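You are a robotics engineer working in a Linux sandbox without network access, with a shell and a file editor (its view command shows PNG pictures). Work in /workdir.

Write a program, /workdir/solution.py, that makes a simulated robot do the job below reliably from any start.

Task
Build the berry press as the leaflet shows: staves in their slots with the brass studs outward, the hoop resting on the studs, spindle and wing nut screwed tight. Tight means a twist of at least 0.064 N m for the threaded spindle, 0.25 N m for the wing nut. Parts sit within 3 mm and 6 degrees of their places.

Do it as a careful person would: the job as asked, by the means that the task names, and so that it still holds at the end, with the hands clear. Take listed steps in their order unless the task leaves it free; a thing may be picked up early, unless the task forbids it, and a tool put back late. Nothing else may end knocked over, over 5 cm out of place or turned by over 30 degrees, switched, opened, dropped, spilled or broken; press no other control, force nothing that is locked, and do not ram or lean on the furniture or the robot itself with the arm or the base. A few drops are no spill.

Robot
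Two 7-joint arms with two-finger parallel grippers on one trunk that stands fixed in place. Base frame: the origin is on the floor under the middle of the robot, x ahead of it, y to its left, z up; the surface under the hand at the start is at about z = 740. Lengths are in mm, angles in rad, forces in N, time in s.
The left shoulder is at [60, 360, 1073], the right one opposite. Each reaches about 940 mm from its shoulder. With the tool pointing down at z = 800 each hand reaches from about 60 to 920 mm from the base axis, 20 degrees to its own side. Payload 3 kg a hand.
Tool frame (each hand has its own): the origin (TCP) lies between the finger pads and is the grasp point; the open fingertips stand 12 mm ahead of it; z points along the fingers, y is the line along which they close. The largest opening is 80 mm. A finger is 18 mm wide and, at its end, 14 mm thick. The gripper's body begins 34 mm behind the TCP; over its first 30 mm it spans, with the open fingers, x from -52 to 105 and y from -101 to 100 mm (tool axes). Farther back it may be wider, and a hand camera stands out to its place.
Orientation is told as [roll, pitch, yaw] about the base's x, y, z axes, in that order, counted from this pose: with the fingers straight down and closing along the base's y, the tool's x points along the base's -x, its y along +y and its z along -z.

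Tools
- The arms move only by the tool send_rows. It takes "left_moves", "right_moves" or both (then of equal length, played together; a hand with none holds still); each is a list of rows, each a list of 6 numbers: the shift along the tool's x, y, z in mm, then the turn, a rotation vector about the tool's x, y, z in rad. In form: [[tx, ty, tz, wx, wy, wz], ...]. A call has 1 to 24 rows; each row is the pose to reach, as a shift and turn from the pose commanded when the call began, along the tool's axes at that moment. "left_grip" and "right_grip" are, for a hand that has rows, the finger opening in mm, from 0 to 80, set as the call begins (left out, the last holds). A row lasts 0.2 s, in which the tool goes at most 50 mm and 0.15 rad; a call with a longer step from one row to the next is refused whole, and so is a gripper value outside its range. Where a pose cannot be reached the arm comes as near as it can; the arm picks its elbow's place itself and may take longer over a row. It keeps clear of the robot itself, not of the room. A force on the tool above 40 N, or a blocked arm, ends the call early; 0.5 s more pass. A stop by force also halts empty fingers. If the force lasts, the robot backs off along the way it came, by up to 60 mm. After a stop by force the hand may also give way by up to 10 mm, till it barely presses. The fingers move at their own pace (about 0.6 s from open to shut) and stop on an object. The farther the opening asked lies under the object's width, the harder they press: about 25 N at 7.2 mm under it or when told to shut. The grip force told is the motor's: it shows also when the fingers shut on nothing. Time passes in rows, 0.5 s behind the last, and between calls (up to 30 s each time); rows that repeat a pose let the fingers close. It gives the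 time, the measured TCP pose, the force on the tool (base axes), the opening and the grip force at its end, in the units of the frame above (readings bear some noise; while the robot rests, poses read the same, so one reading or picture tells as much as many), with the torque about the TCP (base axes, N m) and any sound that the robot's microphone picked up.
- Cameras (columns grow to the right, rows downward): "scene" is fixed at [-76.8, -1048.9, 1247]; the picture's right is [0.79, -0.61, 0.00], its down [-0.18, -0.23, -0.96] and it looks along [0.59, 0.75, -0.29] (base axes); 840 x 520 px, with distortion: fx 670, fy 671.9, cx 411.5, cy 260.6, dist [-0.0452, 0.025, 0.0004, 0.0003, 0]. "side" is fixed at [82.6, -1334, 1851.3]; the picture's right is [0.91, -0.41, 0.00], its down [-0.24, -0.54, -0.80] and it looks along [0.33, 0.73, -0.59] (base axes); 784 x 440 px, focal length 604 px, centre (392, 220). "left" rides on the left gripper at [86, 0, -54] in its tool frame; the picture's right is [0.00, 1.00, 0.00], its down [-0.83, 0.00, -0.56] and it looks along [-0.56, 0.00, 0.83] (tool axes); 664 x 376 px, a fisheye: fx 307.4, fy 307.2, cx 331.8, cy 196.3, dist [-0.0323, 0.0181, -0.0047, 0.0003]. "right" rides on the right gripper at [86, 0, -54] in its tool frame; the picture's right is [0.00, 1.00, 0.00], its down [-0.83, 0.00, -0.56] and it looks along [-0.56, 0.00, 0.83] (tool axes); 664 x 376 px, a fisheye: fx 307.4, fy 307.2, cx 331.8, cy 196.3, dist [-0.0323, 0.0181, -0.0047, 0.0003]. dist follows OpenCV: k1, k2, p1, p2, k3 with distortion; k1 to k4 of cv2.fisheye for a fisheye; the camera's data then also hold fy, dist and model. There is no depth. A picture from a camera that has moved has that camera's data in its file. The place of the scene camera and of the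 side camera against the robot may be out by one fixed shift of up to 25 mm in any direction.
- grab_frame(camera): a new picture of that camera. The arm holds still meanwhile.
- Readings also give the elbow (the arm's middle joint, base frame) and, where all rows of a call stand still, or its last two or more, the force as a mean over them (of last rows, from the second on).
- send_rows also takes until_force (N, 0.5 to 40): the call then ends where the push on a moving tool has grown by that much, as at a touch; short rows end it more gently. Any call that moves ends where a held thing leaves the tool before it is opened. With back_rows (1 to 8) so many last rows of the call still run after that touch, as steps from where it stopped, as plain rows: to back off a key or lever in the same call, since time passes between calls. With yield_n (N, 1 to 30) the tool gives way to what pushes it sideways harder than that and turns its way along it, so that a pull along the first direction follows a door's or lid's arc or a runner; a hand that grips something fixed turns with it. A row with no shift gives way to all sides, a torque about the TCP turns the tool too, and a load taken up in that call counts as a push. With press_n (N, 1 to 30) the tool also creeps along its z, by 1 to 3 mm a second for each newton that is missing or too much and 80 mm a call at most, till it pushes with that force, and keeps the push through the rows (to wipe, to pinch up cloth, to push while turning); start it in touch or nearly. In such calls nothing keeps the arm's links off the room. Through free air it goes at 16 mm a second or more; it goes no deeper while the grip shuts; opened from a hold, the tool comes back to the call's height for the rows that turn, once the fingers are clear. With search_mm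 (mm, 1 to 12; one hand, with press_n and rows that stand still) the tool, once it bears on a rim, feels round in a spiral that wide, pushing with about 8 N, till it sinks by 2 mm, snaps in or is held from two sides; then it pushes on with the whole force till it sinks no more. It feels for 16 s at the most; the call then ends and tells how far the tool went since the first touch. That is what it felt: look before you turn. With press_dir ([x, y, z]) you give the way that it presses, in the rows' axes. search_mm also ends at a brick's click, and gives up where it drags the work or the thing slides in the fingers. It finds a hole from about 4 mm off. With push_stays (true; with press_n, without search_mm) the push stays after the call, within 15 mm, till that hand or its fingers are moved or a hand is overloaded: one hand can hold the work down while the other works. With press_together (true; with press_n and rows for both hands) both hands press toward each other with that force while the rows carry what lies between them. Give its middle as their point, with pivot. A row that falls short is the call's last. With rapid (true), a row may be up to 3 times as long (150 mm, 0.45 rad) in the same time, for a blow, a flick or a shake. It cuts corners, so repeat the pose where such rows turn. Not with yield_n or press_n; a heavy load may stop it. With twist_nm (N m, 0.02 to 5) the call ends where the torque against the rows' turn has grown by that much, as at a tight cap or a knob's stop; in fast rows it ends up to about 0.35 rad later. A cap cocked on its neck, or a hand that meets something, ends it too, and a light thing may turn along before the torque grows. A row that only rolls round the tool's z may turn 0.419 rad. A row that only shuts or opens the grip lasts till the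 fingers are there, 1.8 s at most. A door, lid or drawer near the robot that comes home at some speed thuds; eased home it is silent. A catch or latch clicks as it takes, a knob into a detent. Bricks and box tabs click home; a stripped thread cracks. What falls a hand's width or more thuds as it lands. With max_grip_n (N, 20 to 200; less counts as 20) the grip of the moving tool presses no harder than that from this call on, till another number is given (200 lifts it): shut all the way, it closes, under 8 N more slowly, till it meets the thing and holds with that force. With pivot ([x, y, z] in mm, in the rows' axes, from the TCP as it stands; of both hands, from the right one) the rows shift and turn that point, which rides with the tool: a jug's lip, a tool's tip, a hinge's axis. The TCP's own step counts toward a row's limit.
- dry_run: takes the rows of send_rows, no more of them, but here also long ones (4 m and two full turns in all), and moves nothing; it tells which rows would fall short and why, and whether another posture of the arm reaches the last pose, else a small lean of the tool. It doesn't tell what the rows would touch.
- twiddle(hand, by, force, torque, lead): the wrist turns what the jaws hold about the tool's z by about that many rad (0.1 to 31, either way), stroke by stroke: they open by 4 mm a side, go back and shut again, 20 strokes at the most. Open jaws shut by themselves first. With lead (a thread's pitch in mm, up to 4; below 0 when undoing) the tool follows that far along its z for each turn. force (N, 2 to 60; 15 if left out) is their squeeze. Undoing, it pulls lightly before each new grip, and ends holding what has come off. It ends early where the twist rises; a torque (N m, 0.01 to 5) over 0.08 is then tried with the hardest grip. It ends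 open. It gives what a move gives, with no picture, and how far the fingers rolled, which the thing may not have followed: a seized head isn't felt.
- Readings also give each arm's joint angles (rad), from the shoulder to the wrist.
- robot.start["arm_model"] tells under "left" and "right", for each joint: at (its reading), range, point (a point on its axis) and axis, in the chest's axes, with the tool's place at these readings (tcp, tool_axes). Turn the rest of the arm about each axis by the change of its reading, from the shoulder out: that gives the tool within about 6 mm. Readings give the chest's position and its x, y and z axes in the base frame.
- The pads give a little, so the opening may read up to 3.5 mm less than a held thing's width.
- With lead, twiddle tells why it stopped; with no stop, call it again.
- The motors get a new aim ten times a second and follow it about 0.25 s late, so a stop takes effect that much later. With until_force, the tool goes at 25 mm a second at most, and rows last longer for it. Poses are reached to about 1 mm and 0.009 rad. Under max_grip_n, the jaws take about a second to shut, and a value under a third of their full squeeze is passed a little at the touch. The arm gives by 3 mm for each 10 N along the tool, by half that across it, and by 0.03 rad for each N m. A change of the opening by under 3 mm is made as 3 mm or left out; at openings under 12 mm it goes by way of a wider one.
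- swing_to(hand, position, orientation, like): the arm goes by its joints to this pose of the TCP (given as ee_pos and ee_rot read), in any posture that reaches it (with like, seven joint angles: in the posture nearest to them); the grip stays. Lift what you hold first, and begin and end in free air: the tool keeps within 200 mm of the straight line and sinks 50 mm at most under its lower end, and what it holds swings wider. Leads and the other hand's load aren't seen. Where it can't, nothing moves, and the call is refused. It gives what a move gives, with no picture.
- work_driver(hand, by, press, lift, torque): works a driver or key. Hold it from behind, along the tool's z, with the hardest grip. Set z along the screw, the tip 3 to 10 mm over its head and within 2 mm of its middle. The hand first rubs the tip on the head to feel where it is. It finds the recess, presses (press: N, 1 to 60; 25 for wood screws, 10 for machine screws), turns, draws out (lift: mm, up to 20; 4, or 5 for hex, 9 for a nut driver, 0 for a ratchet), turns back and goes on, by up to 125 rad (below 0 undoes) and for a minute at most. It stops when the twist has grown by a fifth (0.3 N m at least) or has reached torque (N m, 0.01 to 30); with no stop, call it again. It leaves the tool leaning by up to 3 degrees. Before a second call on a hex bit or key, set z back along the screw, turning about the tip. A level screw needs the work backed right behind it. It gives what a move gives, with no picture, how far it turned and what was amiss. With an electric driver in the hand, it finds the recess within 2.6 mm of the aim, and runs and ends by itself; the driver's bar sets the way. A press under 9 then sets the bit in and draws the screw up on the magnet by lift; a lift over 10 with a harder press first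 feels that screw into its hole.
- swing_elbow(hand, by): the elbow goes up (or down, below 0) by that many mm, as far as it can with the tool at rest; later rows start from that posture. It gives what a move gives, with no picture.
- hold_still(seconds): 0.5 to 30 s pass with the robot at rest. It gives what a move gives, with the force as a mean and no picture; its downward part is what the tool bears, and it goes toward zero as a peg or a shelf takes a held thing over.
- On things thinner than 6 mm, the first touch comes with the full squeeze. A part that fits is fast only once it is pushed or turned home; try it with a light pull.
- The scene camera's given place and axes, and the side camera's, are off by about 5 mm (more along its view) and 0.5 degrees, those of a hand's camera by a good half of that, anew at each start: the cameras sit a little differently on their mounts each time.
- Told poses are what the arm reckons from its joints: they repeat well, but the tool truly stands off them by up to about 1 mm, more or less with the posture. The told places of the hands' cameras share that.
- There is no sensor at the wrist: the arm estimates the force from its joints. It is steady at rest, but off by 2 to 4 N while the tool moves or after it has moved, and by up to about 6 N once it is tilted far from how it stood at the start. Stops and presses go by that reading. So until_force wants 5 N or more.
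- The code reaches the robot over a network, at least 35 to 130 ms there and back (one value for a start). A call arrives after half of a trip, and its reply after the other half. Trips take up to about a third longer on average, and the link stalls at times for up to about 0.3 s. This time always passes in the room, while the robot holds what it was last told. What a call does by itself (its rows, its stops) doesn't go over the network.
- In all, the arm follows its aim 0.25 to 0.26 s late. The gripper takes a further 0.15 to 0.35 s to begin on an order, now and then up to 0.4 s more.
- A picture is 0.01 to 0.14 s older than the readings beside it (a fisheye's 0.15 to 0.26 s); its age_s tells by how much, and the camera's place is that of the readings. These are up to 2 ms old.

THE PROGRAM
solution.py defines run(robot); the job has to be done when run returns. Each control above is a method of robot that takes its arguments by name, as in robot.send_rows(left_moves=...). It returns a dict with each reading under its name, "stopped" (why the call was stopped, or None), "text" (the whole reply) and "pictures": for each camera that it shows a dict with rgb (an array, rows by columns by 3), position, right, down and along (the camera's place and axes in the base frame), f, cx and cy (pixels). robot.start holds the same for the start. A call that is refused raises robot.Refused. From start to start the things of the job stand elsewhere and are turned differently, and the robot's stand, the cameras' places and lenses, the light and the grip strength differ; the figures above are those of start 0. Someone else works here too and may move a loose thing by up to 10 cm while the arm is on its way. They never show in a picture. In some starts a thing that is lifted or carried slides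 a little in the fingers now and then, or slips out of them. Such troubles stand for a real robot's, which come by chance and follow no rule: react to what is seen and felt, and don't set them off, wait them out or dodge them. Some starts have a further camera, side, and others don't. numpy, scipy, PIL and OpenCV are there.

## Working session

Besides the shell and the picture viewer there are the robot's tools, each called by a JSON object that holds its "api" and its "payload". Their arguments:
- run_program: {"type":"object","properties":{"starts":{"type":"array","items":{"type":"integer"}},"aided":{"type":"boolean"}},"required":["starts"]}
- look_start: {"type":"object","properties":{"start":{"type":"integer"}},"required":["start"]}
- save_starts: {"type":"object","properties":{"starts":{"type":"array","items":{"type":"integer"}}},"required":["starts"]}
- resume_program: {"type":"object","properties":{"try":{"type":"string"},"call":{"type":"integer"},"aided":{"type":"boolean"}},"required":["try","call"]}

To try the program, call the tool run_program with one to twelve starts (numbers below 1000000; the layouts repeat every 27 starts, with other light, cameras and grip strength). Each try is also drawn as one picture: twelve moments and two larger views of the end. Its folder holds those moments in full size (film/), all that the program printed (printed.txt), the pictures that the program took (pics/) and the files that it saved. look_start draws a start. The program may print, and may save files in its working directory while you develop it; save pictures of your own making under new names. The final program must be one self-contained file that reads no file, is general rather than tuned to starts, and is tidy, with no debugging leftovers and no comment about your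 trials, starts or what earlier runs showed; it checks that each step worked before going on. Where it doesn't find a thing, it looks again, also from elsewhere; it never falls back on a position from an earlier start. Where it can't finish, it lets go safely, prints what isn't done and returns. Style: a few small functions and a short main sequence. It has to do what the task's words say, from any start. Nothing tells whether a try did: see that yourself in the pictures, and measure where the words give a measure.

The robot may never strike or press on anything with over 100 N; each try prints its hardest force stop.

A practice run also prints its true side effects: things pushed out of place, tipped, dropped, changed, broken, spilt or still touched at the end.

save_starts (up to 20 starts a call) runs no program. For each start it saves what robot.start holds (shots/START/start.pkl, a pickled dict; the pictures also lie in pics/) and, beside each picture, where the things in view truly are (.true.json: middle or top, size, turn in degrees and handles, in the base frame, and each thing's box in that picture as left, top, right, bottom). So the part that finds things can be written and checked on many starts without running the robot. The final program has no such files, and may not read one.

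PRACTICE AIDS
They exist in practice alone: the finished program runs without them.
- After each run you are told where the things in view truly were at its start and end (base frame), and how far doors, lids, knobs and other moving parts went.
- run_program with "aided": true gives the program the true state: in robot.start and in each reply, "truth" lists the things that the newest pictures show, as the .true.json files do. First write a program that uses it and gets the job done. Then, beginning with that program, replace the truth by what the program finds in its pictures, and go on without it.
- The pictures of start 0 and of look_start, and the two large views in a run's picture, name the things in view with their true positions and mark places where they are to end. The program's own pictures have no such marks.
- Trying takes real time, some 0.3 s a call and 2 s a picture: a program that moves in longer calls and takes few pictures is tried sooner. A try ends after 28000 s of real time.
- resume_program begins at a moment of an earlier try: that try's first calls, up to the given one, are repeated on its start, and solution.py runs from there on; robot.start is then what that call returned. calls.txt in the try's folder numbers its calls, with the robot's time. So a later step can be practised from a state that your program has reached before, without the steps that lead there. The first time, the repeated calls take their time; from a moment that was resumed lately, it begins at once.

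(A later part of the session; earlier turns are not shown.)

View /workdir/v/a.png

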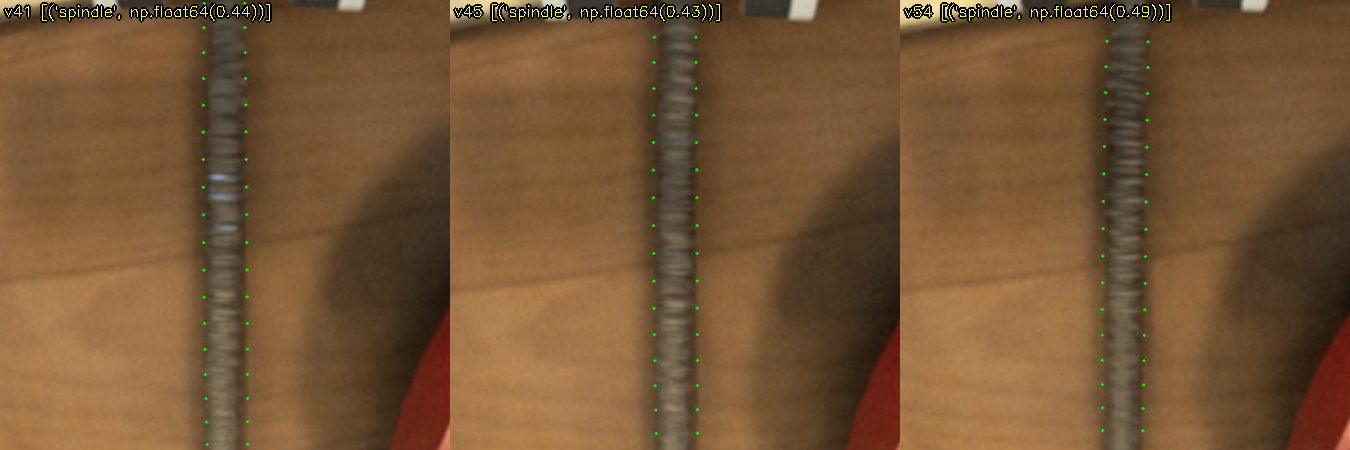

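```bash
cd /workdir; wc -l src/*.py hooks.py force.py; cat build.sh; cat src/a_geometry.py src/b_things.py
```

```text
  167 src/a_geometry.py
  141 src/b_things.py
  191 src/c_vision.py
  112 src/d_hand.py
  328 src/e_scene.py
  117 src/f_plan.py
  321 src/g_work.py
   93 hooks.py
   26 force.py
 1496 total
#!/bin/bash
# build.sh [final] : joins src/*.py (+ hooks.py and extra files) into solution.py
cd /workdir
if [ "$1" = final ]; then cat src/*.py > solution.py; else cat src/*.py hooks.py "$@" > solution.py; fi
python3 -c "import solution" && wc -l solution.py
"""Builds the berry press. Lengths are in mm, angles in rad; a pose is a 4 x 4 matrix."""
import collections
import functools
import itertools

import cv2
import numpy as np
from numpy.linalg import inv, norm
from scipy.spatial.transform import Rotation

PI = np.pi
AFAR = np.array([0, 1000, 0])
STILL = np.eye(4)
DOWN = np.diag([-1.0, 1, -1, 1])


# ---------------------------------------------------------------- poses and solids

def pose(position=(0, 0, 0), turn=(0, 0, 0)):
    matrix = np.eye(4)
    matrix[:3, :3] = cv2.Rodrigues(np.array(turn, float))[0]
    matrix[:3, 3] = position
    return matrix


def shift(x=0, y=0, z=0):
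    return pose((x, y, z))


def turn(x=0, y=0, z=0):
    return pose(turn=(x, y, z))


def about(point, rotation):
    return pose(point, rotation) @ pose(-point)


def moved(frame, points):
    return points @ frame[:3, :3].T + frame[:3, 3]


def unit(vector):
    return vector / (norm(vector) + 1e-9)


def as_row(step):
    return np.r_[step[:3, 3], Rotation.from_matrix(step[:3, :3]).as_rotvec()]


def differ(first, second, distance, angle):
    step = as_row(inv(first) @ second)
    return norm(step[:3]) > distance or norm(step[3:]) > angle


def wrapped(angle):
    return (angle + PI) % (2 * PI) - PI


def around(count):
    return np.arange(count) * 2 * PI / count


def line(start, end, step):
    """Edge elements along a line; each is a point and a second one just beside it."""
    start, span = np.array(start, float), np.subtract(end, start)
    count = max(1, int(norm(span) / step))
    shares = (np.arange(count)[:, None] + [1, 1.01]) / (count + 1)
    return start + shares[..., None] * span


def circle(radius, z, step):
    angles = around(max(12, int(2 * PI * radius / step)))[:, None] + [0, 0.01]
    return np.stack([radius * np.cos(angles), radius * np.sin(angles), np.full_like(angles, z)], -1)


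def rectangle(left, right, half, z, step):
    return chain([(left, -half, z), (right, -half, z), (right, half, z), (left, half, z), (left, -half, z)], step)


def chain(corners, step):
    return np.vstack([line(a, b, step) for a, b in zip(corners, corners[1:])])


class Box:
    def __init__(self, *spans, at=STILL):
        self.spans, self.at, self.back = np.sort(np.array(spans, float)), at, inv(at)
        self.points = self.edges(AFAR, 5)[:, 0]

    def own_axes(self, points):
        return points

    def distance(self, points):
        """Signed distance of points from the surface."""
        local = self.own_axes(moved(self.back, points))
        beyond = np.maximum(self.spans[:, 0] - local, local - self.spans[:, 1])
        return norm(np.maximum(beyond, 0), axis=-1) + np.minimum(beyond.max(-1), 0)

    def crossing(self, start, rays, spans):
        near, far = np.sort([(bound - start) / (rays + 1e-9) for bound in spans.T], 0)
        return near.max(-1), far.min(-1)

    def entry(self, eye, rays):
        """How far from the eye each ray gets in under the surface; infinite where it passes by."""
        near, far = self.crossing(moved(self.back, eye), rays @ self.at[:3, :3], self.spans + (0.25, -0.25))
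        return np.where((near < far) & (near > 0), near, np.inf)

    def edges(self, eye, step):
        pairs = itertools.combinations(itertools.product(*self.spans), 2)
        return moved(self.at, np.vstack([line(a, b, step) for a, b in pairs if np.not_equal(a, b).sum() == 1]))


class Tube(Box):
    """Given by its span of radii and its span of heights; a rod's radii start below zero."""

    def own_axes(self, points):
        return np.stack([np.hypot(points[..., 0], points[..., 1]), points[..., 2]], -1)

    def crossing(self, start, rays, spans):
        near, far = super().crossing(start[2:], rays[..., 2:], spans[1:])
        pace = norm(rays[..., :2], axis=-1) + 1e-9
        nearest = -rays[..., :2] @ start[:2] / pace
        hole, wall = [np.sqrt(np.maximum(max(r, 0) ** 2 - start[:2] @ start[:2] + nearest ** 2, 0)) for r in spans[0]]
        near = np.maximum(near, (nearest - wall) / pace)
        return np.where(abs(near * pace - nearest) < hole, (nearest + hole) / pace, near), np.minimum(far, (nearest + wall) / pace)

    def edges(self, eye, step):
        radii, heights = self.spans
        x, y, _ = moved(self.back, eye)
        grazing = np.arccos(min(1, radii[1] / np.hypot(x, y)))
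        side = line((radii[1], 0, heights[0]), (radii[1], 0, heights[1]), max(step, np.ptp(heights) / 20))
        sides = [moved(turn(z=np.arctan2(y, x) + angle), side) for angle in (grazing, -grazing)]
        return moved(self.at, np.vstack([circle(r, z, step) for r in radii if r > 0 for z in heights] + sides))


class Shape:
    """A thing made of solids. Blunt solids show no edges, marks are further edges, texture serves the rough search only."""

    def __init__(self, *sharp, blunt=(), marks=(), texture=(), step=3, colour=None):
        self.sharp, self.solids, self.marks, self.texture = sharp, [*sharp, *blunt], list(marks), list(texture)
        self.step, self.colour = step, colour
        self.points = np.vstack([solid.points for solid in self.solids] or [mark[:, 0] for mark in marks])
        self.middle = (self.points.min(0) + self.points.max(0)) / 2

    def core(self):
        """Some points well inside the thing."""
        points = np.random.default_rng(0).uniform(self.points.min(0), self.points.max(0), (9000, 3))
        return points[self.distance(points) < -1][:50]

    def distance(self, points):
        return np.min([solid.distance(points) for solid in self.solids], 0)

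    def outline(self, eye, rough=False):
        """The edge elements that the thing itself does not hide from the eye."""
        edges = np.vstack([solid.edges(eye, self.step) for solid in self.sharp] + self.marks + self.texture * rough)
        edges = edges[::len(edges) // 200 + 1] if rough else edges
        ranges = norm(edges[:, 0] - eye, axis=1)
        rays = (edges[:, 0] - eye) / ranges[:, None]
        return edges[np.min([solid.entry(eye, rays) for solid in self.solids] + [ranges], 0) >= ranges]


def gap(shape, place, obstacles):
    """The least distance between a shape and any of the (shape, pose) pairs."""
    return min([min(other.distance(moved(inv(at) @ place, shape.points)).min(),
                    shape.distance(moved(inv(place) @ at, other.points)).min()) for other, at in obstacles] + [100])


# ---------------------------------------------------------------- the kit and the gripper

Grip = collections.namedtuple("Grip", "tool width cost")
Kind = collections.namedtuple("Kind", "name shape rests grips twins")


def rod(radius, bottom, top, at=STILL):
    return Tube((-radius, radius), (bottom, top), at=at)


def spun(count, *places, span=2 * PI):
    return [turn(z=span * k / count) @ place for place in places or [STILL] for k in range(count)]


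def grips(width, places, leans):
    """Tool poses in a thing's axes; leans maps each lean (above zero the camera rises) to its cost."""
    return [Grip(place @ turn(y=lean) @ DOWN, width, cost) for place in places for lean, cost in leans.items()]


def stretched(width, height):
    """Grips at the end of the arm's reach: well leaned, and a little short of the thing's middle."""
    return grips(width, spun(24, shift(6, 0, height)), {0.8: 6, 0.95: 7})


def flip(length):
    return shift(z=length) @ turn(y=PI)


def sideways(width, length, place, leans):
    """Grips that take a thing lying on its side, from either side and near either end."""
    return grips(width, [end @ side @ place for end in (STILL, flip(length)) for side in spun(2)], leans)


def wing_tips(offset, leans):
    """Grips that take the wing nut where it lies on its side."""
    return grips(56, spun(2, *[turn(z=PI / 2 + roll) @ shift(offset, 0, 16) for roll in (0, -0.16, 0.16, -0.32, 0.32)]), leans)


def lying(height, middle, tip=turn(y=PI / 2)):
    return shift(z=height) @ tip @ shift(z=-middle)


def both_sides(opening):
    return [np.diag([1, side, 1, 1]) @ shift(y=opening / 2) for side in (1, -1)]


@functools.cache
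def fingers(opening):
    blocks = ((-9, 9), (0, 14), (-7, 11)), ((-10, 10), (5, 18), (-16, -6)), ((-11, 11), (5, 27), (-40, -16))
    return Shape(blunt=[Box(*spans, at=side) for spans in blocks for side in both_sides(opening)])


@functools.cache
def gripper(opening):
    return Shape(blunt=[*fingers(opening).solids, Box((-22, 22), (-103, 103), (-60, -34)), Box((-32, 32), (-103, 103), (-105, -60)),
                        Box((-52, -22), (-22, 22), (-84, -44)), Box((72, 112), (-16, 16), (-85, -45)),
                        Box((30, 75), (-8, 8), (-105, -68)), rod(48, -260, -105)])


def pads(opening):
    rims = [(8.8, 2, 9.23), (8.85, 9.54, 9.23), (9.7, 9.25, -5.37)], [(7.7, 9.03, -5.6), (-6.65, 7.47, -7.25), (-6.9, 2, -7)]
    return Shape(marks=[moved(shift(y=0.27) @ side, chain(rim, 1.1)) for rim in rims for side in both_sides(opening)])


GREY, OAK, DARK, BRASS, RED = (1, 1, 1.14, 0.08), (1.35, 1, 0.73, 0.1), (1.35, 1, 0.92, 0.12), (1.2, 1, 0.58, 0.17), (2.7, 1, 1.05, 0.2)
MAKESHIFT = 9  # a grip that costs this much serves only to move a thing about on the table
UPRIGHT = {0: 0, 0.25: 1, -0.25: 1, 0.5: 2, -0.5: 2}
ROUND = spun(16)

BENCH = Shape(*[Box((-149, 149), (126 * s, 404 * s), (0, 10)) for s in (1, -1)],
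              *[Box((x - 16, x + 16), (135, 395), (10, 20)) for x in (-120, -60)],
              Tube((7.5, 16), (10, 34), at=shift(105, -360)), rod(5, 10, 24, shift(12, -365)),
              Box((-124, -61), (-372, -354), (10, 19.3)), step=6)
TABLE_AND_LEAFLET = Shape(blunt=[Box((-400, 400), (-700, 700), (-50, 0)),
                                 Box((0, 80), (-160, 330), (0, 300), at=shift(245) @ turn(y=0.35))])
TABLE_EDGE = -200
TABLE_FRONT = Shape(marks=[line((TABLE_EDGE, -620, 0), (TABLE_EDGE, 620, 0), 4)])
OFF_TABLE = Shape(blunt=[Box((-500, TABLE_EDGE - 28), (-700, 700), (-1, 0)), Box((235, 500), (-250, 420), (-1, 0))])
RACK = [shift(x, y, 10) @ turn(z=PI) for x in (-121, -61) for y in range(161, 370, 52)]
SOCKET = shift(105, -360, 10)

SLOTS = spun(10, turn(z=PI / 10) @ shift(51.17, 0, 34))
SPOUT = rod(6, 0, 30, shift(86, 0, 33) @ turn(y=PI / 2 + 0.2))
PAN = Kind("pan", Shape(
    blunt=[Tube((82.2, 86), (20, 54)), Tube((41.7, 62.1), (20, 52.2)), rod(86, 20, 33.4), rod(68, 0, 20), SPOUT],
    marks=[circle(r, z, 5) for r, z in ((86, 54), (82.2, 54), (62.1, 52.2), (41.7, 52.2), (6.6, 33.4))]
    + [moved(slot, rectangle(-5.48, 5.48, 13.1, 18.2, 4)) for slot in SLOTS]),
    [STILL], grips(3, spun(24, *[shift(87.5, 0, 54) @ turn(z=s * PI / 2) for s in (1, -1)]), {0: 0}), [STILL])
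SPINDLE = Kind(
    "spindle", Shape(rod(6, 3, 165), rod(4.9, 0, 168), step=1.5, colour=GREY), [STILL, *spun(40, lying(6, 84), span=PI)],
    grips(12, spun(16, shift(z=155)), UPRIGHT) + sideways(12, 168, shift(-6, 0, 128), {-1.05: 3, -0.8: 3})
    + sideways(12, 168, shift(-2, 0, 150), {-0.8: 6, -0.5: 6}) + sideways(12, 168, shift(-6, 0, 100), {-1.2: 9, -PI / 2: 9}),
    ROUND + spun(16, flip(168)))
STRAINER = Kind(
    "strainer disc", Shape(Tube((6.8, 40.7), (0, 2.7)), Tube((6.8, 10.8), (2.7, 22.1)), step=2, colour=GREY), [STILL],
    grips(22, spun(16, shift(z=18.5)), {0.8: 0, 0.65: 3, 0.3: 5, 0: 4}) + stretched(22, 20), ROUND)
SPRING = Kind(
    "spring", Shape(Tube((7.3, 11.2), (1.5, 54.5)), blunt=[Tube((8.8, 9.8), (0, 56))],
                    texture=[circle(11.3, z, 2.5) for z in range(6, 52, 5)], step=2, colour=GREY),
    [STILL, *spun(14, lying(11.3, 28), span=PI)],
    grips(23, spun(16, shift(z=44)), {0: 0, -0.25: 1, 0.25: 2, -0.5: 2}) + stretched(23, 46)
    + [grip for z, cost in ((34, 3), (20, 5), (48, 5)) for grip in sideways(23, 56, shift(-4, 0, z), {-1.05: cost, -0.8: cost})]
    + grips(56, [shift(-4, 0, 28) @ turn(y=-PI / 2) @ turn(z=side * PI / 2) for side in (1, -1)], {0: 4, 0.8: 5}),
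    ROUND + spun(16, flip(56)))
STAVE = Kind(
    "stave", Shape(Box((-5, 5), (-12.5, 12.5), (0, 94)), rod(4, 5, 13, shift(z=75) @ turn(y=PI / 2)),
                   blunt=[Box((-5, 1.5), (-10.5, 10.5), (94, 100))], marks=[rectangle(-5, 1.5, 10.5, 100, 1.5)], colour=OAK),
    spun(8, span=PI) + spun(20, lying(5, 50, turn(y=-PI / 2)), lying(10.3, 50, turn(y=PI / 2 - 0.11)),
                            *[lying(12.5, 50, turn(x=side * PI / 2)) for side in (1, -1)], span=PI),
    grips(25, [shift(2, 0, 93) @ turn(z=PI)], {-0.27: 0}) + grips(25, [shift(3, 0, 100) @ turn(z=PI)], {-0.2: 4, 0: 7})
    + sideways(25, 100, shift(-8.5, 0, 88), {-0.45: 12, -0.8: 11, -1: 12}) + sideways(25, 100, shift(-7, 0, 50), {-1.2: 14, -PI / 2: 14})
    + sideways(10, 100, turn(z=PI / 2) @ shift(-6, 0, 95), {0: 9, -0.35: 9, -0.7: 10, -1: 12})
    + sideways(10, 100, turn(z=PI / 2) @ shift(6, 0, 95), {0: 9, 0.35: 9, 0.7: 10})
    + sideways(10, 100, turn(z=PI / 2) @ shift(-4, 0, 50), {-1.2: 14, -PI / 2: 14}),
    [STILL])
HOOP = Kind(
    "hoop", Shape(Tube((59.8, 62), (0, 16)), *[Box((-5.4, 5.4), (62 * s, 82.8 * s), (0, 16.2)) for s in (1, -1)], step=4),
    spun(12, span=PI),
    grips(12, spun(2, shift(0, 74, 14) @ turn(z=-PI / 2)), {0: 0, -0.25: 1.5, 0.25: 1.5, 0.6: 8})
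    + grips(2.5, spun(6, *[shift(60.75, 0, 14) @ turn(z=side * PI / 2) for side in (1, -1)]), {0: 6, 0.25: 7, -0.25: 7, 0.6: 8.5}),
    spun(2))
PLATE = Kind(
    "pressure plate", Shape(Tube((6.8, 44.7), (2, 14)), Tube((6.8, 12), (14, 30.1)), blunt=[Tube((6.8, 42.5), (0, 2))], step=2, colour=OAK),
    [STILL], grips(24, spun(16, shift(z=27.5)), UPRIGHT) + stretched(24, 29), ROUND)
SPACER = Kind(
    "spacer", Shape(Tube((7.9, 23), (0, 16)), step=2, colour=DARK), [STILL, *spun(10, lying(23, 8), span=PI)],
    grips(46, spun(16, shift(z=14)), UPRIGHT) + stretched(46, 16) + sideways(46, 16, shift(-2, 0, 9), {-1.05: 3, -0.8: 3}),
    ROUND + spun(16, flip(16)))
WASHER = Kind(
    "washer", Shape(Tube((7.4, 15), (0, 4)), step=1.5, colour=BRASS), [STILL],
    grips(30, spun(16, shift(z=6)), {0: 0}) + grips(30, spun(16, shift(z=11)), {0: 3}), ROUND + spun(16, flip(4)))
NUT = Kind(
    "wing nut", Shape(Tube((6.6, 12), (0, 19.9)), *[Box((9.8 * s, 27.5 * s), (-3.3, 3.3), (5, 25)) for s in (1, -1)], step=1.5, colour=RED),
    spun(10, span=PI) + spun(20, *[lying(12, 12, turn(x=PI / 2) @ turn(z=roll)) for roll in (0, -0.32, 0.32)]),
    grips(56, spun(2, shift(z=18) @ turn(z=PI / 2)), UPRIGHT) + grips(24, spun(2, shift(z=14)), {0: 4, 0.25: 5, -0.25: 5})
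    + wing_tips(-4, {-0.8: 3, -1.05: 4, -1.2: 5}) + wing_tips(4, {0.95: 4, 1.15: 4, 1.25: 5, PI / 2: 5})
    + grips(20, spun(2, *[shift(0, 0, 15) @ turn(x=PI / 2) @ shift(side * 22.5, 0, 5) @ twist for side in (1, -1) for twist in spun(2)]),
            {0: 5, 0.35: 5, -0.35: 5}),
    ROUND)
```

```bash
cd /workdir; cat src/c_vision.py src/d_hand.py
```

```text
# ---------------------------------------------------------------- vision

class View:
    """One picture of a hand camera, with the pose and opening of that hand."""

    def __init__(self, picture, tool, opening, mount, tint):
        self.tool, self.opening, self.camera, self.tint = tool, round(opening), tool @ mount, tint
        self.focus = np.array([picture["f"], picture["fy"]], np.float32)
        self.centre = np.array([picture["cx"], picture["cy"]], np.float32)
        self.lens = [float(k) for k in picture["dist"]]
        light = (picture["rgb"].astype(np.float32) / 255) ** 2.2
        self.light = cv2.GaussianBlur(light * (0.15 / np.percentile(light[:, 100:-100, 0], 50)), (0, 0), 0.6)
        self.field = np.zeros(light.shape[:2], np.float32)
        cv2.circle(self.field, (light.shape[1] // 2, light.shape[0] // 2), 322, 1e6, -1)
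        self.field[:4] = self.field[-4:] = self.field[:, :20] = self.field[:, -20:] = 0
        self.depth = self.field

    def edginess(self):
        """Eight layers, one for each direction: how clearly an edge runs that way near each pixel."""
        shade = np.sqrt(self.light + 0.003)
        right, down = cv2.Sobel(shade, -1, 1, 0), cv2.Sobel(shade, -1, 0, 1)
        strength = norm(np.hypot(right, down), axis=2) + 1e-6
        layers = [cv2.dilate(np.minimum(strength / 0.25, 1) * (norm(down * np.cos(a) - right * np.sin(a), axis=2) / strength) ** 8,
                             np.ones((3, 3))) for a in around(8) / 2]
        return layers - np.mean(layers, 0) / 2

    @functools.lru_cache(4)
    def likeness(self, colour):
        """How near each pixel's hue is to a colour, which is told against the boards' own and with a tolerance."""
        if colour is None:
            return np.ones_like(self.field)
        shade = np.sqrt(cv2.GaussianBlur(self.light, (0, 0), 1) / self.tint + 1e-5)
        angle = np.arccos(np.minimum(shade @ colour[:3] / norm(shade, axis=2) / norm(colour[:3]), 1))
        return (1 / (1 + (angle / colour[3] / 1.4) ** 4)).astype(np.float32)

    def pixels(self, points):
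        """Where points given in the camera's axes lie in the picture."""
        radius = np.hypot(points[..., 0], points[..., 1]) + 1e-6
        angle = np.arctan2(radius, points[..., 2])
        square, (a, b, c, d) = np.minimum(angle * angle, 2), self.lens
        scale = angle * (1 + square * (a + square * (b + square * (c + square * d)))) / radius
        return points[..., :2] * scale[..., None] * self.focus + self.centre

    def read(self, image, pixels, *layer):
        column = np.clip(pixels[..., 0] + 0.5, 0, self.field.shape[1] - 1).astype(int)
        row = np.clip(pixels[..., 1] + 0.5, 0, self.field.shape[0] - 1).astype(int)
        return image[(*layer, row, column)]

    def at(self, image, points):
        return self.read(image, self.pixels(moved(inv(self.camera), points)))

    def rays(self):
        """The line of sight of each pixel, in the camera's axes."""
        spots = (np.indices(self.field.shape)[::-1].transpose(1, 2, 0) - self.centre) / self.focus
        radius, angles = norm(spots, axis=2, keepdims=True) + 1e-9, np.linspace(0, 1.5, 60)
        radii = (self.pixels(np.c_[np.sin(angles), 0 * angles, np.cos(angles)]) - self.centre)[:, 0] / self.focus[0]
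        angle = np.interp(radius, radii, angles)
        return np.dstack([spots / radius * np.sin(angle), np.cos(angle)])

    def behind(self, things, masks=()):
        """Notes how far one sees past the fingers and these (shape, pose) pairs; masks also hide what lies just before them."""
        self.depth = self.field.copy()
        for lead, (shape, place) in [*itertools.product([-6], [(fingers(self.opening), self.tool), *things]), *itertools.product([60], masks)]:
            camera = inv(place) @ self.camera
            for solid in shape.solids:
                pixels = self.pixels(moved(inv(camera), solid.points))
                (left, top), (right, bottom) = np.maximum([pixels.min(0) - 2, pixels.max(0) + 3], 0).astype(int)
                area = np.s_[top:bottom, left:right]
                self.depth[area] = np.minimum(self.depth[area], solid.entry(camera[:3, 3], self.rays[area] @ camera[:3, :3].T) - lead)
        self.depth = cv2.erode(self.depth, np.ones((3, 3)), iterations=3 if masks else 1)
        return self

    def directions(self, edges):
        """For edge elements in the camera's axes: which layer of the edginess they belong to."""
        along = np.diff(self.pixels(edges), axis=1)[:, 0]
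        return np.round(np.arctan2(along[:, 1], along[:, 0]) * 8 / PI).astype(int) % 8

    def discount(self, shape, place):
        """Takes the edges of a known thing out of the edginess."""
        place = inv(self.camera) @ place
        edges = moved(place, self.visible(shape, place))
        for pixel, layer in zip(self.pixels(edges[:, 0]).round().astype(int), self.directions(edges)):
            for beside in (-1, 0, 1):
                cv2.circle(self.edginess[(layer + beside) % 8], pixel, 4, 0, -1)

    def match(self, edges, window, colour):
        """For edge elements in the camera's axes: the nearest edge of that colour in the picture, its normal and strength."""
        ends = self.pixels(edges)
        spot, along = ends[:, 0], ends[:, 1] - ends[:, 0]
        along /= norm(along, axis=1, keepdims=True) + 1e-12
        across = along[:, ::-1] * (-1, 1)
        steps = np.arange(-window - 1, window + 1.01, 0.25)
        grid = spot[:, None] + across[:, None] * steps[:, None]
        profile = np.mean([cv2.remap(self.light, (grid + side * along[:, None]).astype(np.float32), None, cv2.INTER_CUBIC)
                           for side in (-1.5, 0, 1.5)], 0)
        level = np.sqrt(np.maximum(profile.mean(1, keepdims=True), 0) + 0.003)
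        slope = 11 * norm((profile[:, 4:] - profile[:, :-4]) / level, axis=2)
        before, middle, after, steps = slope[:, :-2], slope[:, 1:-1], slope[:, 2:], steps[3:-3]
        peaks = (middle >= before) & (middle > after) & (middle > 0.25)
        hue = self.read(self.likeness(colour), grid)
        merit = np.minimum(middle, 1.2) * np.exp(-(steps / window) ** 2) * (0.2 + np.maximum(hue[:, :-6], hue[:, 6:]))
        best = np.arange(len(spot)), (peaks * merit).argmax(1)
        bend = np.minimum(before[best] - 2 * middle[best] + after[best], -1e-9)
        offset = steps[best[1]] + 0.25 * np.clip(0.5 * (before[best] - after[best]) / bend, -1, 1)
        return spot + across * offset[:, None], across, peaks[best] * np.minimum(middle[best], 1)

    def outline(self, shape, place, rough=False):
        """The edge elements of a thing placed in the camera's axes, thinned out where they crowd in the picture."""
        edges = shape.outline(inv(place)[:3, 3], rough)
        cells = self.pixels(moved(place, edges[:, 0])) // 1.5 @ (1, 4096)
        return edges[np.unique(cells, return_index=True)[1]]

    def visible(self, shape, place):
        edges = self.outline(shape, place)
        points = moved(place, edges[:, 0])
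        return edges[self.read(self.depth, self.pixels(points)) > norm(points, axis=1)]

    def rate(self, shape, guess, shifts):
        """How well the picture shows a thing at the guess, slid by each of the shifts."""
        place = inv(self.camera) @ guess
        edges = moved(place, self.outline(shape, place, rough=True))
        slid = (shifts @ self.camera[:3, :3])[:, None]
        pixels = self.pixels((edges[:, 0] + slid).astype(np.float32))
        shown = self.read(self.depth, pixels) > norm(edges[:, 0], axis=1)
        scores = np.where(shown, self.read(self.edginess, pixels, self.directions(edges)), 0.15).mean(1)
        if shape.colour:
            inside = self.pixels((moved(place, shape.core) + slid).astype(np.float32))
            scores *= np.minimum(1, 0.2 + self.read(self.likeness(shape.colour), inside).mean(1))
        return scores

    def scan(self, shape, guesses, reach, axes=STILL):
        """Slides each guess by up to reach along the x and y of axes. Gives (score, pose) pairs, the best first."""
        found = []
        for guess in guesses:
            steps = np.linspace(-reach, reach, 2 * int(110 * reach / norm(moved(guess, shape.middle) - self.camera[:3, 3]) + 0.9) + 1)
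            shifts = np.stack(np.meshgrid(steps, steps), -1).reshape(-1, 2) @ axes[:3, :2].T
            scores = self.rate(shape, guess, shifts)
            found.append((scores.max(), pose(shifts[scores.argmax()]) @ guess))
        return sorted(found, key=lambda pair: -pair[0])

    def settle(self, shape, guesses, reach, spread, axes=STILL):
        """Finds a thing near one of the guesses; spread tells how far it may shift and turn along the axes."""
        score, guess = self.scan(shape, guesses, reach, axes)[0]
        return Sighting(score, *refine([self], shape, guess, spread, axes))


Sighting = collections.namedtuple("Sighting", "score agreement place")


def fit(sightings, spread, windows=(4, 2.5, 1.5, 1.5)):
    """Finds the values x that lay the shapes' edges on the pictures' edges.

    A sighting is (view, shape, place), where place(x) is the shape's pose in the camera's axes;
    spread tells how far each value is expected to lie from zero. Gives x and the share of edges that agree.
    """
    spread = np.array(spread, float)
    x = np.zeros(len(spread))
    for window in windows:
        found = []
        for view, shape, place in sightings:
            edges = view.visible(shape, place(x * spread))
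            if len(edges) >= 12:
                found.append((view, place, edges[:, 0], *view.match(moved(place(x * spread), edges), window, shape.colour)))
        if not found:
            return x * spread, 0
        strength = np.concatenate([entry[-1] for entry in found])

        def misses(x):
            return np.concatenate([((view.pixels(moved(place(x * spread), points)) - spots) * across).sum(1)
                                   for view, place, points, spots, across, _ in found])

        for _ in range(3):
            miss = misses(x)
            slopes = np.array([(misses(x + nudge) - miss) / 1e-3 for nudge in 1e-3 * np.eye(len(x))])
            weighted = slopes * strength / (1 + (4 * miss / window) ** 2) / 0.6 ** 2
            x = x - np.linalg.solve(weighted @ slopes.T + np.eye(len(x)), weighted @ miss + x)
    return x * spread, np.mean(np.minimum(2 * strength, 1) / (1 + (misses(x) / 0.7) ** 4))


def refine(views, shape, guess, spread, axes=STILL, **options):
    """Corrects a thing's pose by shifts along the axes and turns about its middle. Gives the agreement and the pose."""
    frame = axes.copy()
    frame[:3, 3] = moved(guess, shape.middle)
    rest = inv(frame) @ guess
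    x, agreement = fit([(view, shape, lambda x, ahead=inv(view.camera) @ frame: ahead @ pose(x[:3], x[3:]) @ rest) for view in views],
                       spread, **options)
    return agreement, frame @ pose(x[:3], x[3:]) @ rest


# ---------------------------------------------------------------- the hands

Load = collections.namedtuple("Load", "thing hold width origin")


def swing_and_yaw(tool):
    """Splits an orientation into its lean from straight down and its turn about the vertical."""
    axis = np.cross([0, 0, -1], tool[:3, 2])
    swing = unit(axis) * np.arctan2(norm(axis), -tool[2, 2])
    upright = inv(pose(turn=swing)) @ tool @ DOWN
    return swing, np.arctan2(upright[1, 0], upright[0, 0])


def at_height(tool, z):
    return shift(z=z - tool[2, 3]) @ tool


def rolled(tool, angle, step):
    """Poses that only roll the tool round its z, and then come to rest."""
    count = int(abs(angle) / step) + 1
    return [tool @ turn(z=angle * min(row / count, 1)) for row in range(1, count + 2)]


class Hand:
    REACH, FLANGE, OFFSET, LIMB, SKEW = 715, 207, 88, 385, 0.93

    def __init__(self, robot, side):
        self.robot, self.side, self.sign = robot, side, 1 if side == "left" else -1
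        self.read(robot.start)
        self.aim, self.tint, self.load = self.tool, np.ones(3), None
        self.shoulder = np.add(robot.start["chest position"], robot.start["arm_model"][side]["point"][0])
        self.home = pose(self.shoulder + (340, 190 * self.sign, 0)) @ DOWN
        picture = robot.start["pictures"][side]
        axes = Rotation.from_matrix(np.transpose([picture[axis] for axis in ("right", "down", "along")]))
        self.mount = inv(self.tool) @ pose(picture["position"], axes.as_rotvec())

    def read(self, reply):
        axes = Rotation.from_euler("xyz", reply[self.side + "_ee_rot"])
        self.tool = pose(reply[self.side + "_ee_pos"], axes.as_rotvec()) @ DOWN
        self.opening = reply[self.side + "_width"]
        self.wound = self.sign * (reply[self.side + "_joint angles"][6] + PI / 4)
        return reply

    def posture(self, tool):
        """For a pose of the tool: the wrist's place, how well it is bent, and the last joint's turn from mid range."""
        flange = tool[:3, 3] - self.FLANGE * tool[:3, 2]
        half = (self.shoulder - flange) / 2
        elbow = half + (0, 0, np.sqrt(max(0, self.LIMB ** 2 - half @ half)))
        inward, forearm = unit(half @ tool[:3, :2]), unit(elbow) @ tool[:3, :2]
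        wound = 0.96 * wrapped(np.arctan2(forearm[1], forearm[0]) + self.sign * self.SKEW)
        return flange + self.OFFSET * tool[:3, :2] @ inward, forearm @ inward, wound

    def strain(self, tool):
        """What a pose of the tool costs the arm: near zero if easy, infinite if out of reach."""
        wrist, bend, wound = self.posture(tool)
        stretch = norm(wrist - self.shoulder)
        if stretch > self.REACH or bend < 0.05 or abs(wound) > 2.7 or tool[2, 2] > -0.3:
            return np.inf
        return (max(0, stretch - 670) / 22) ** 2 + (max(0, 0.5 - bend) / 0.25) ** 2 + 0.1 * wound ** 2 + (wound / 2.4) ** 6

    def path(self, start, target, pace=45):
        """Poses along the straight line, one for each row, turning the way that the wrist allows."""
        (swing, yaw), (end_swing, end_yaw) = swing_and_yaw(start), swing_and_yaw(target)
        way, spin = target[:3, 3] - start[:3, 3], wrapped(end_yaw - yaw)
        if abs(spin) > 0.3 or norm(way[:2]) > 80:
            spin += 2 * PI * np.round((self.posture(target)[2] - self.wound - spin) / (2 * PI))
        count = int(max(norm(way) / pace, (abs(spin) + norm(end_swing - swing)) / 0.145)) + 1
        return [pose(start[:3, 3] + way * share, swing + (end_swing - swing) * share) @ turn(z=yaw + spin * share) @ DOWN
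                for share in np.arange(1, count + 1) / count]

    def send(self, poses, grip=None, **options):
        """Runs through the poses, one row each. Tells why that was cut short, if it was."""
        if grip is not None:
            options[self.side + "_grip"] = float(np.clip(grip, 0, 80))
        for first in range(0, len(poses), 24):
            rows = poses[first:first + 24]
            options[self.side + "_moves"] = [as_row(inv(self.aim) @ row).tolist() for row in rows]
            stopped = self.read(self.robot.send_rows(**options))["stopped"]
            lag = as_row(inv(rows[-1]) @ self.tool)
            self.aim = self.tool if stopped or norm(lag[:3]) > 2.5 or norm(lag[3:]) > 0.025 else rows[-1]
            if stopped or norm(lag[:3]) > 12:
                return stopped or "out of reach"

    def move(self, *targets, pace=45, **options):
        """Goes to the poses along straight lines, coming to rest at each corner."""
        rows = []
        for start, target in zip((self.aim, *targets), targets):
            rows += rows[-1:] + self.path(start, target, pace)
        return self.send(rows, **options)

    def steer(self, target, point):
        """Goes to a pose so exactly that a point given in the tool's axes is off by a few tenths at most."""
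        self.move(target, target, pace=10)
        for gain in (1, 0.8, 0.7, 0.7, 0.7):
            miss = moved(target, point) - moved(self.tool, point)
            if norm(miss[:2]) < 0.3:
                break
            aim = pose(gain * np.clip(miss, -2, 2)) @ self.aim
            self.send([shift(z=6) @ aim, aim, aim, aim])

    def set_fingers(self, opening):
        self.send([self.aim], grip=opening)

    def holds(self, width):
        return max(width - 4.5, 0.6) < self.opening < width + 3

    def look(self):
        self.read(self.robot.hold_still(seconds=0.5))
        picture = self.robot.grab_frame(camera=self.side)["pictures"][self.side]
        return View(picture, self.tool, self.opening, self.mount, self.tint)
```

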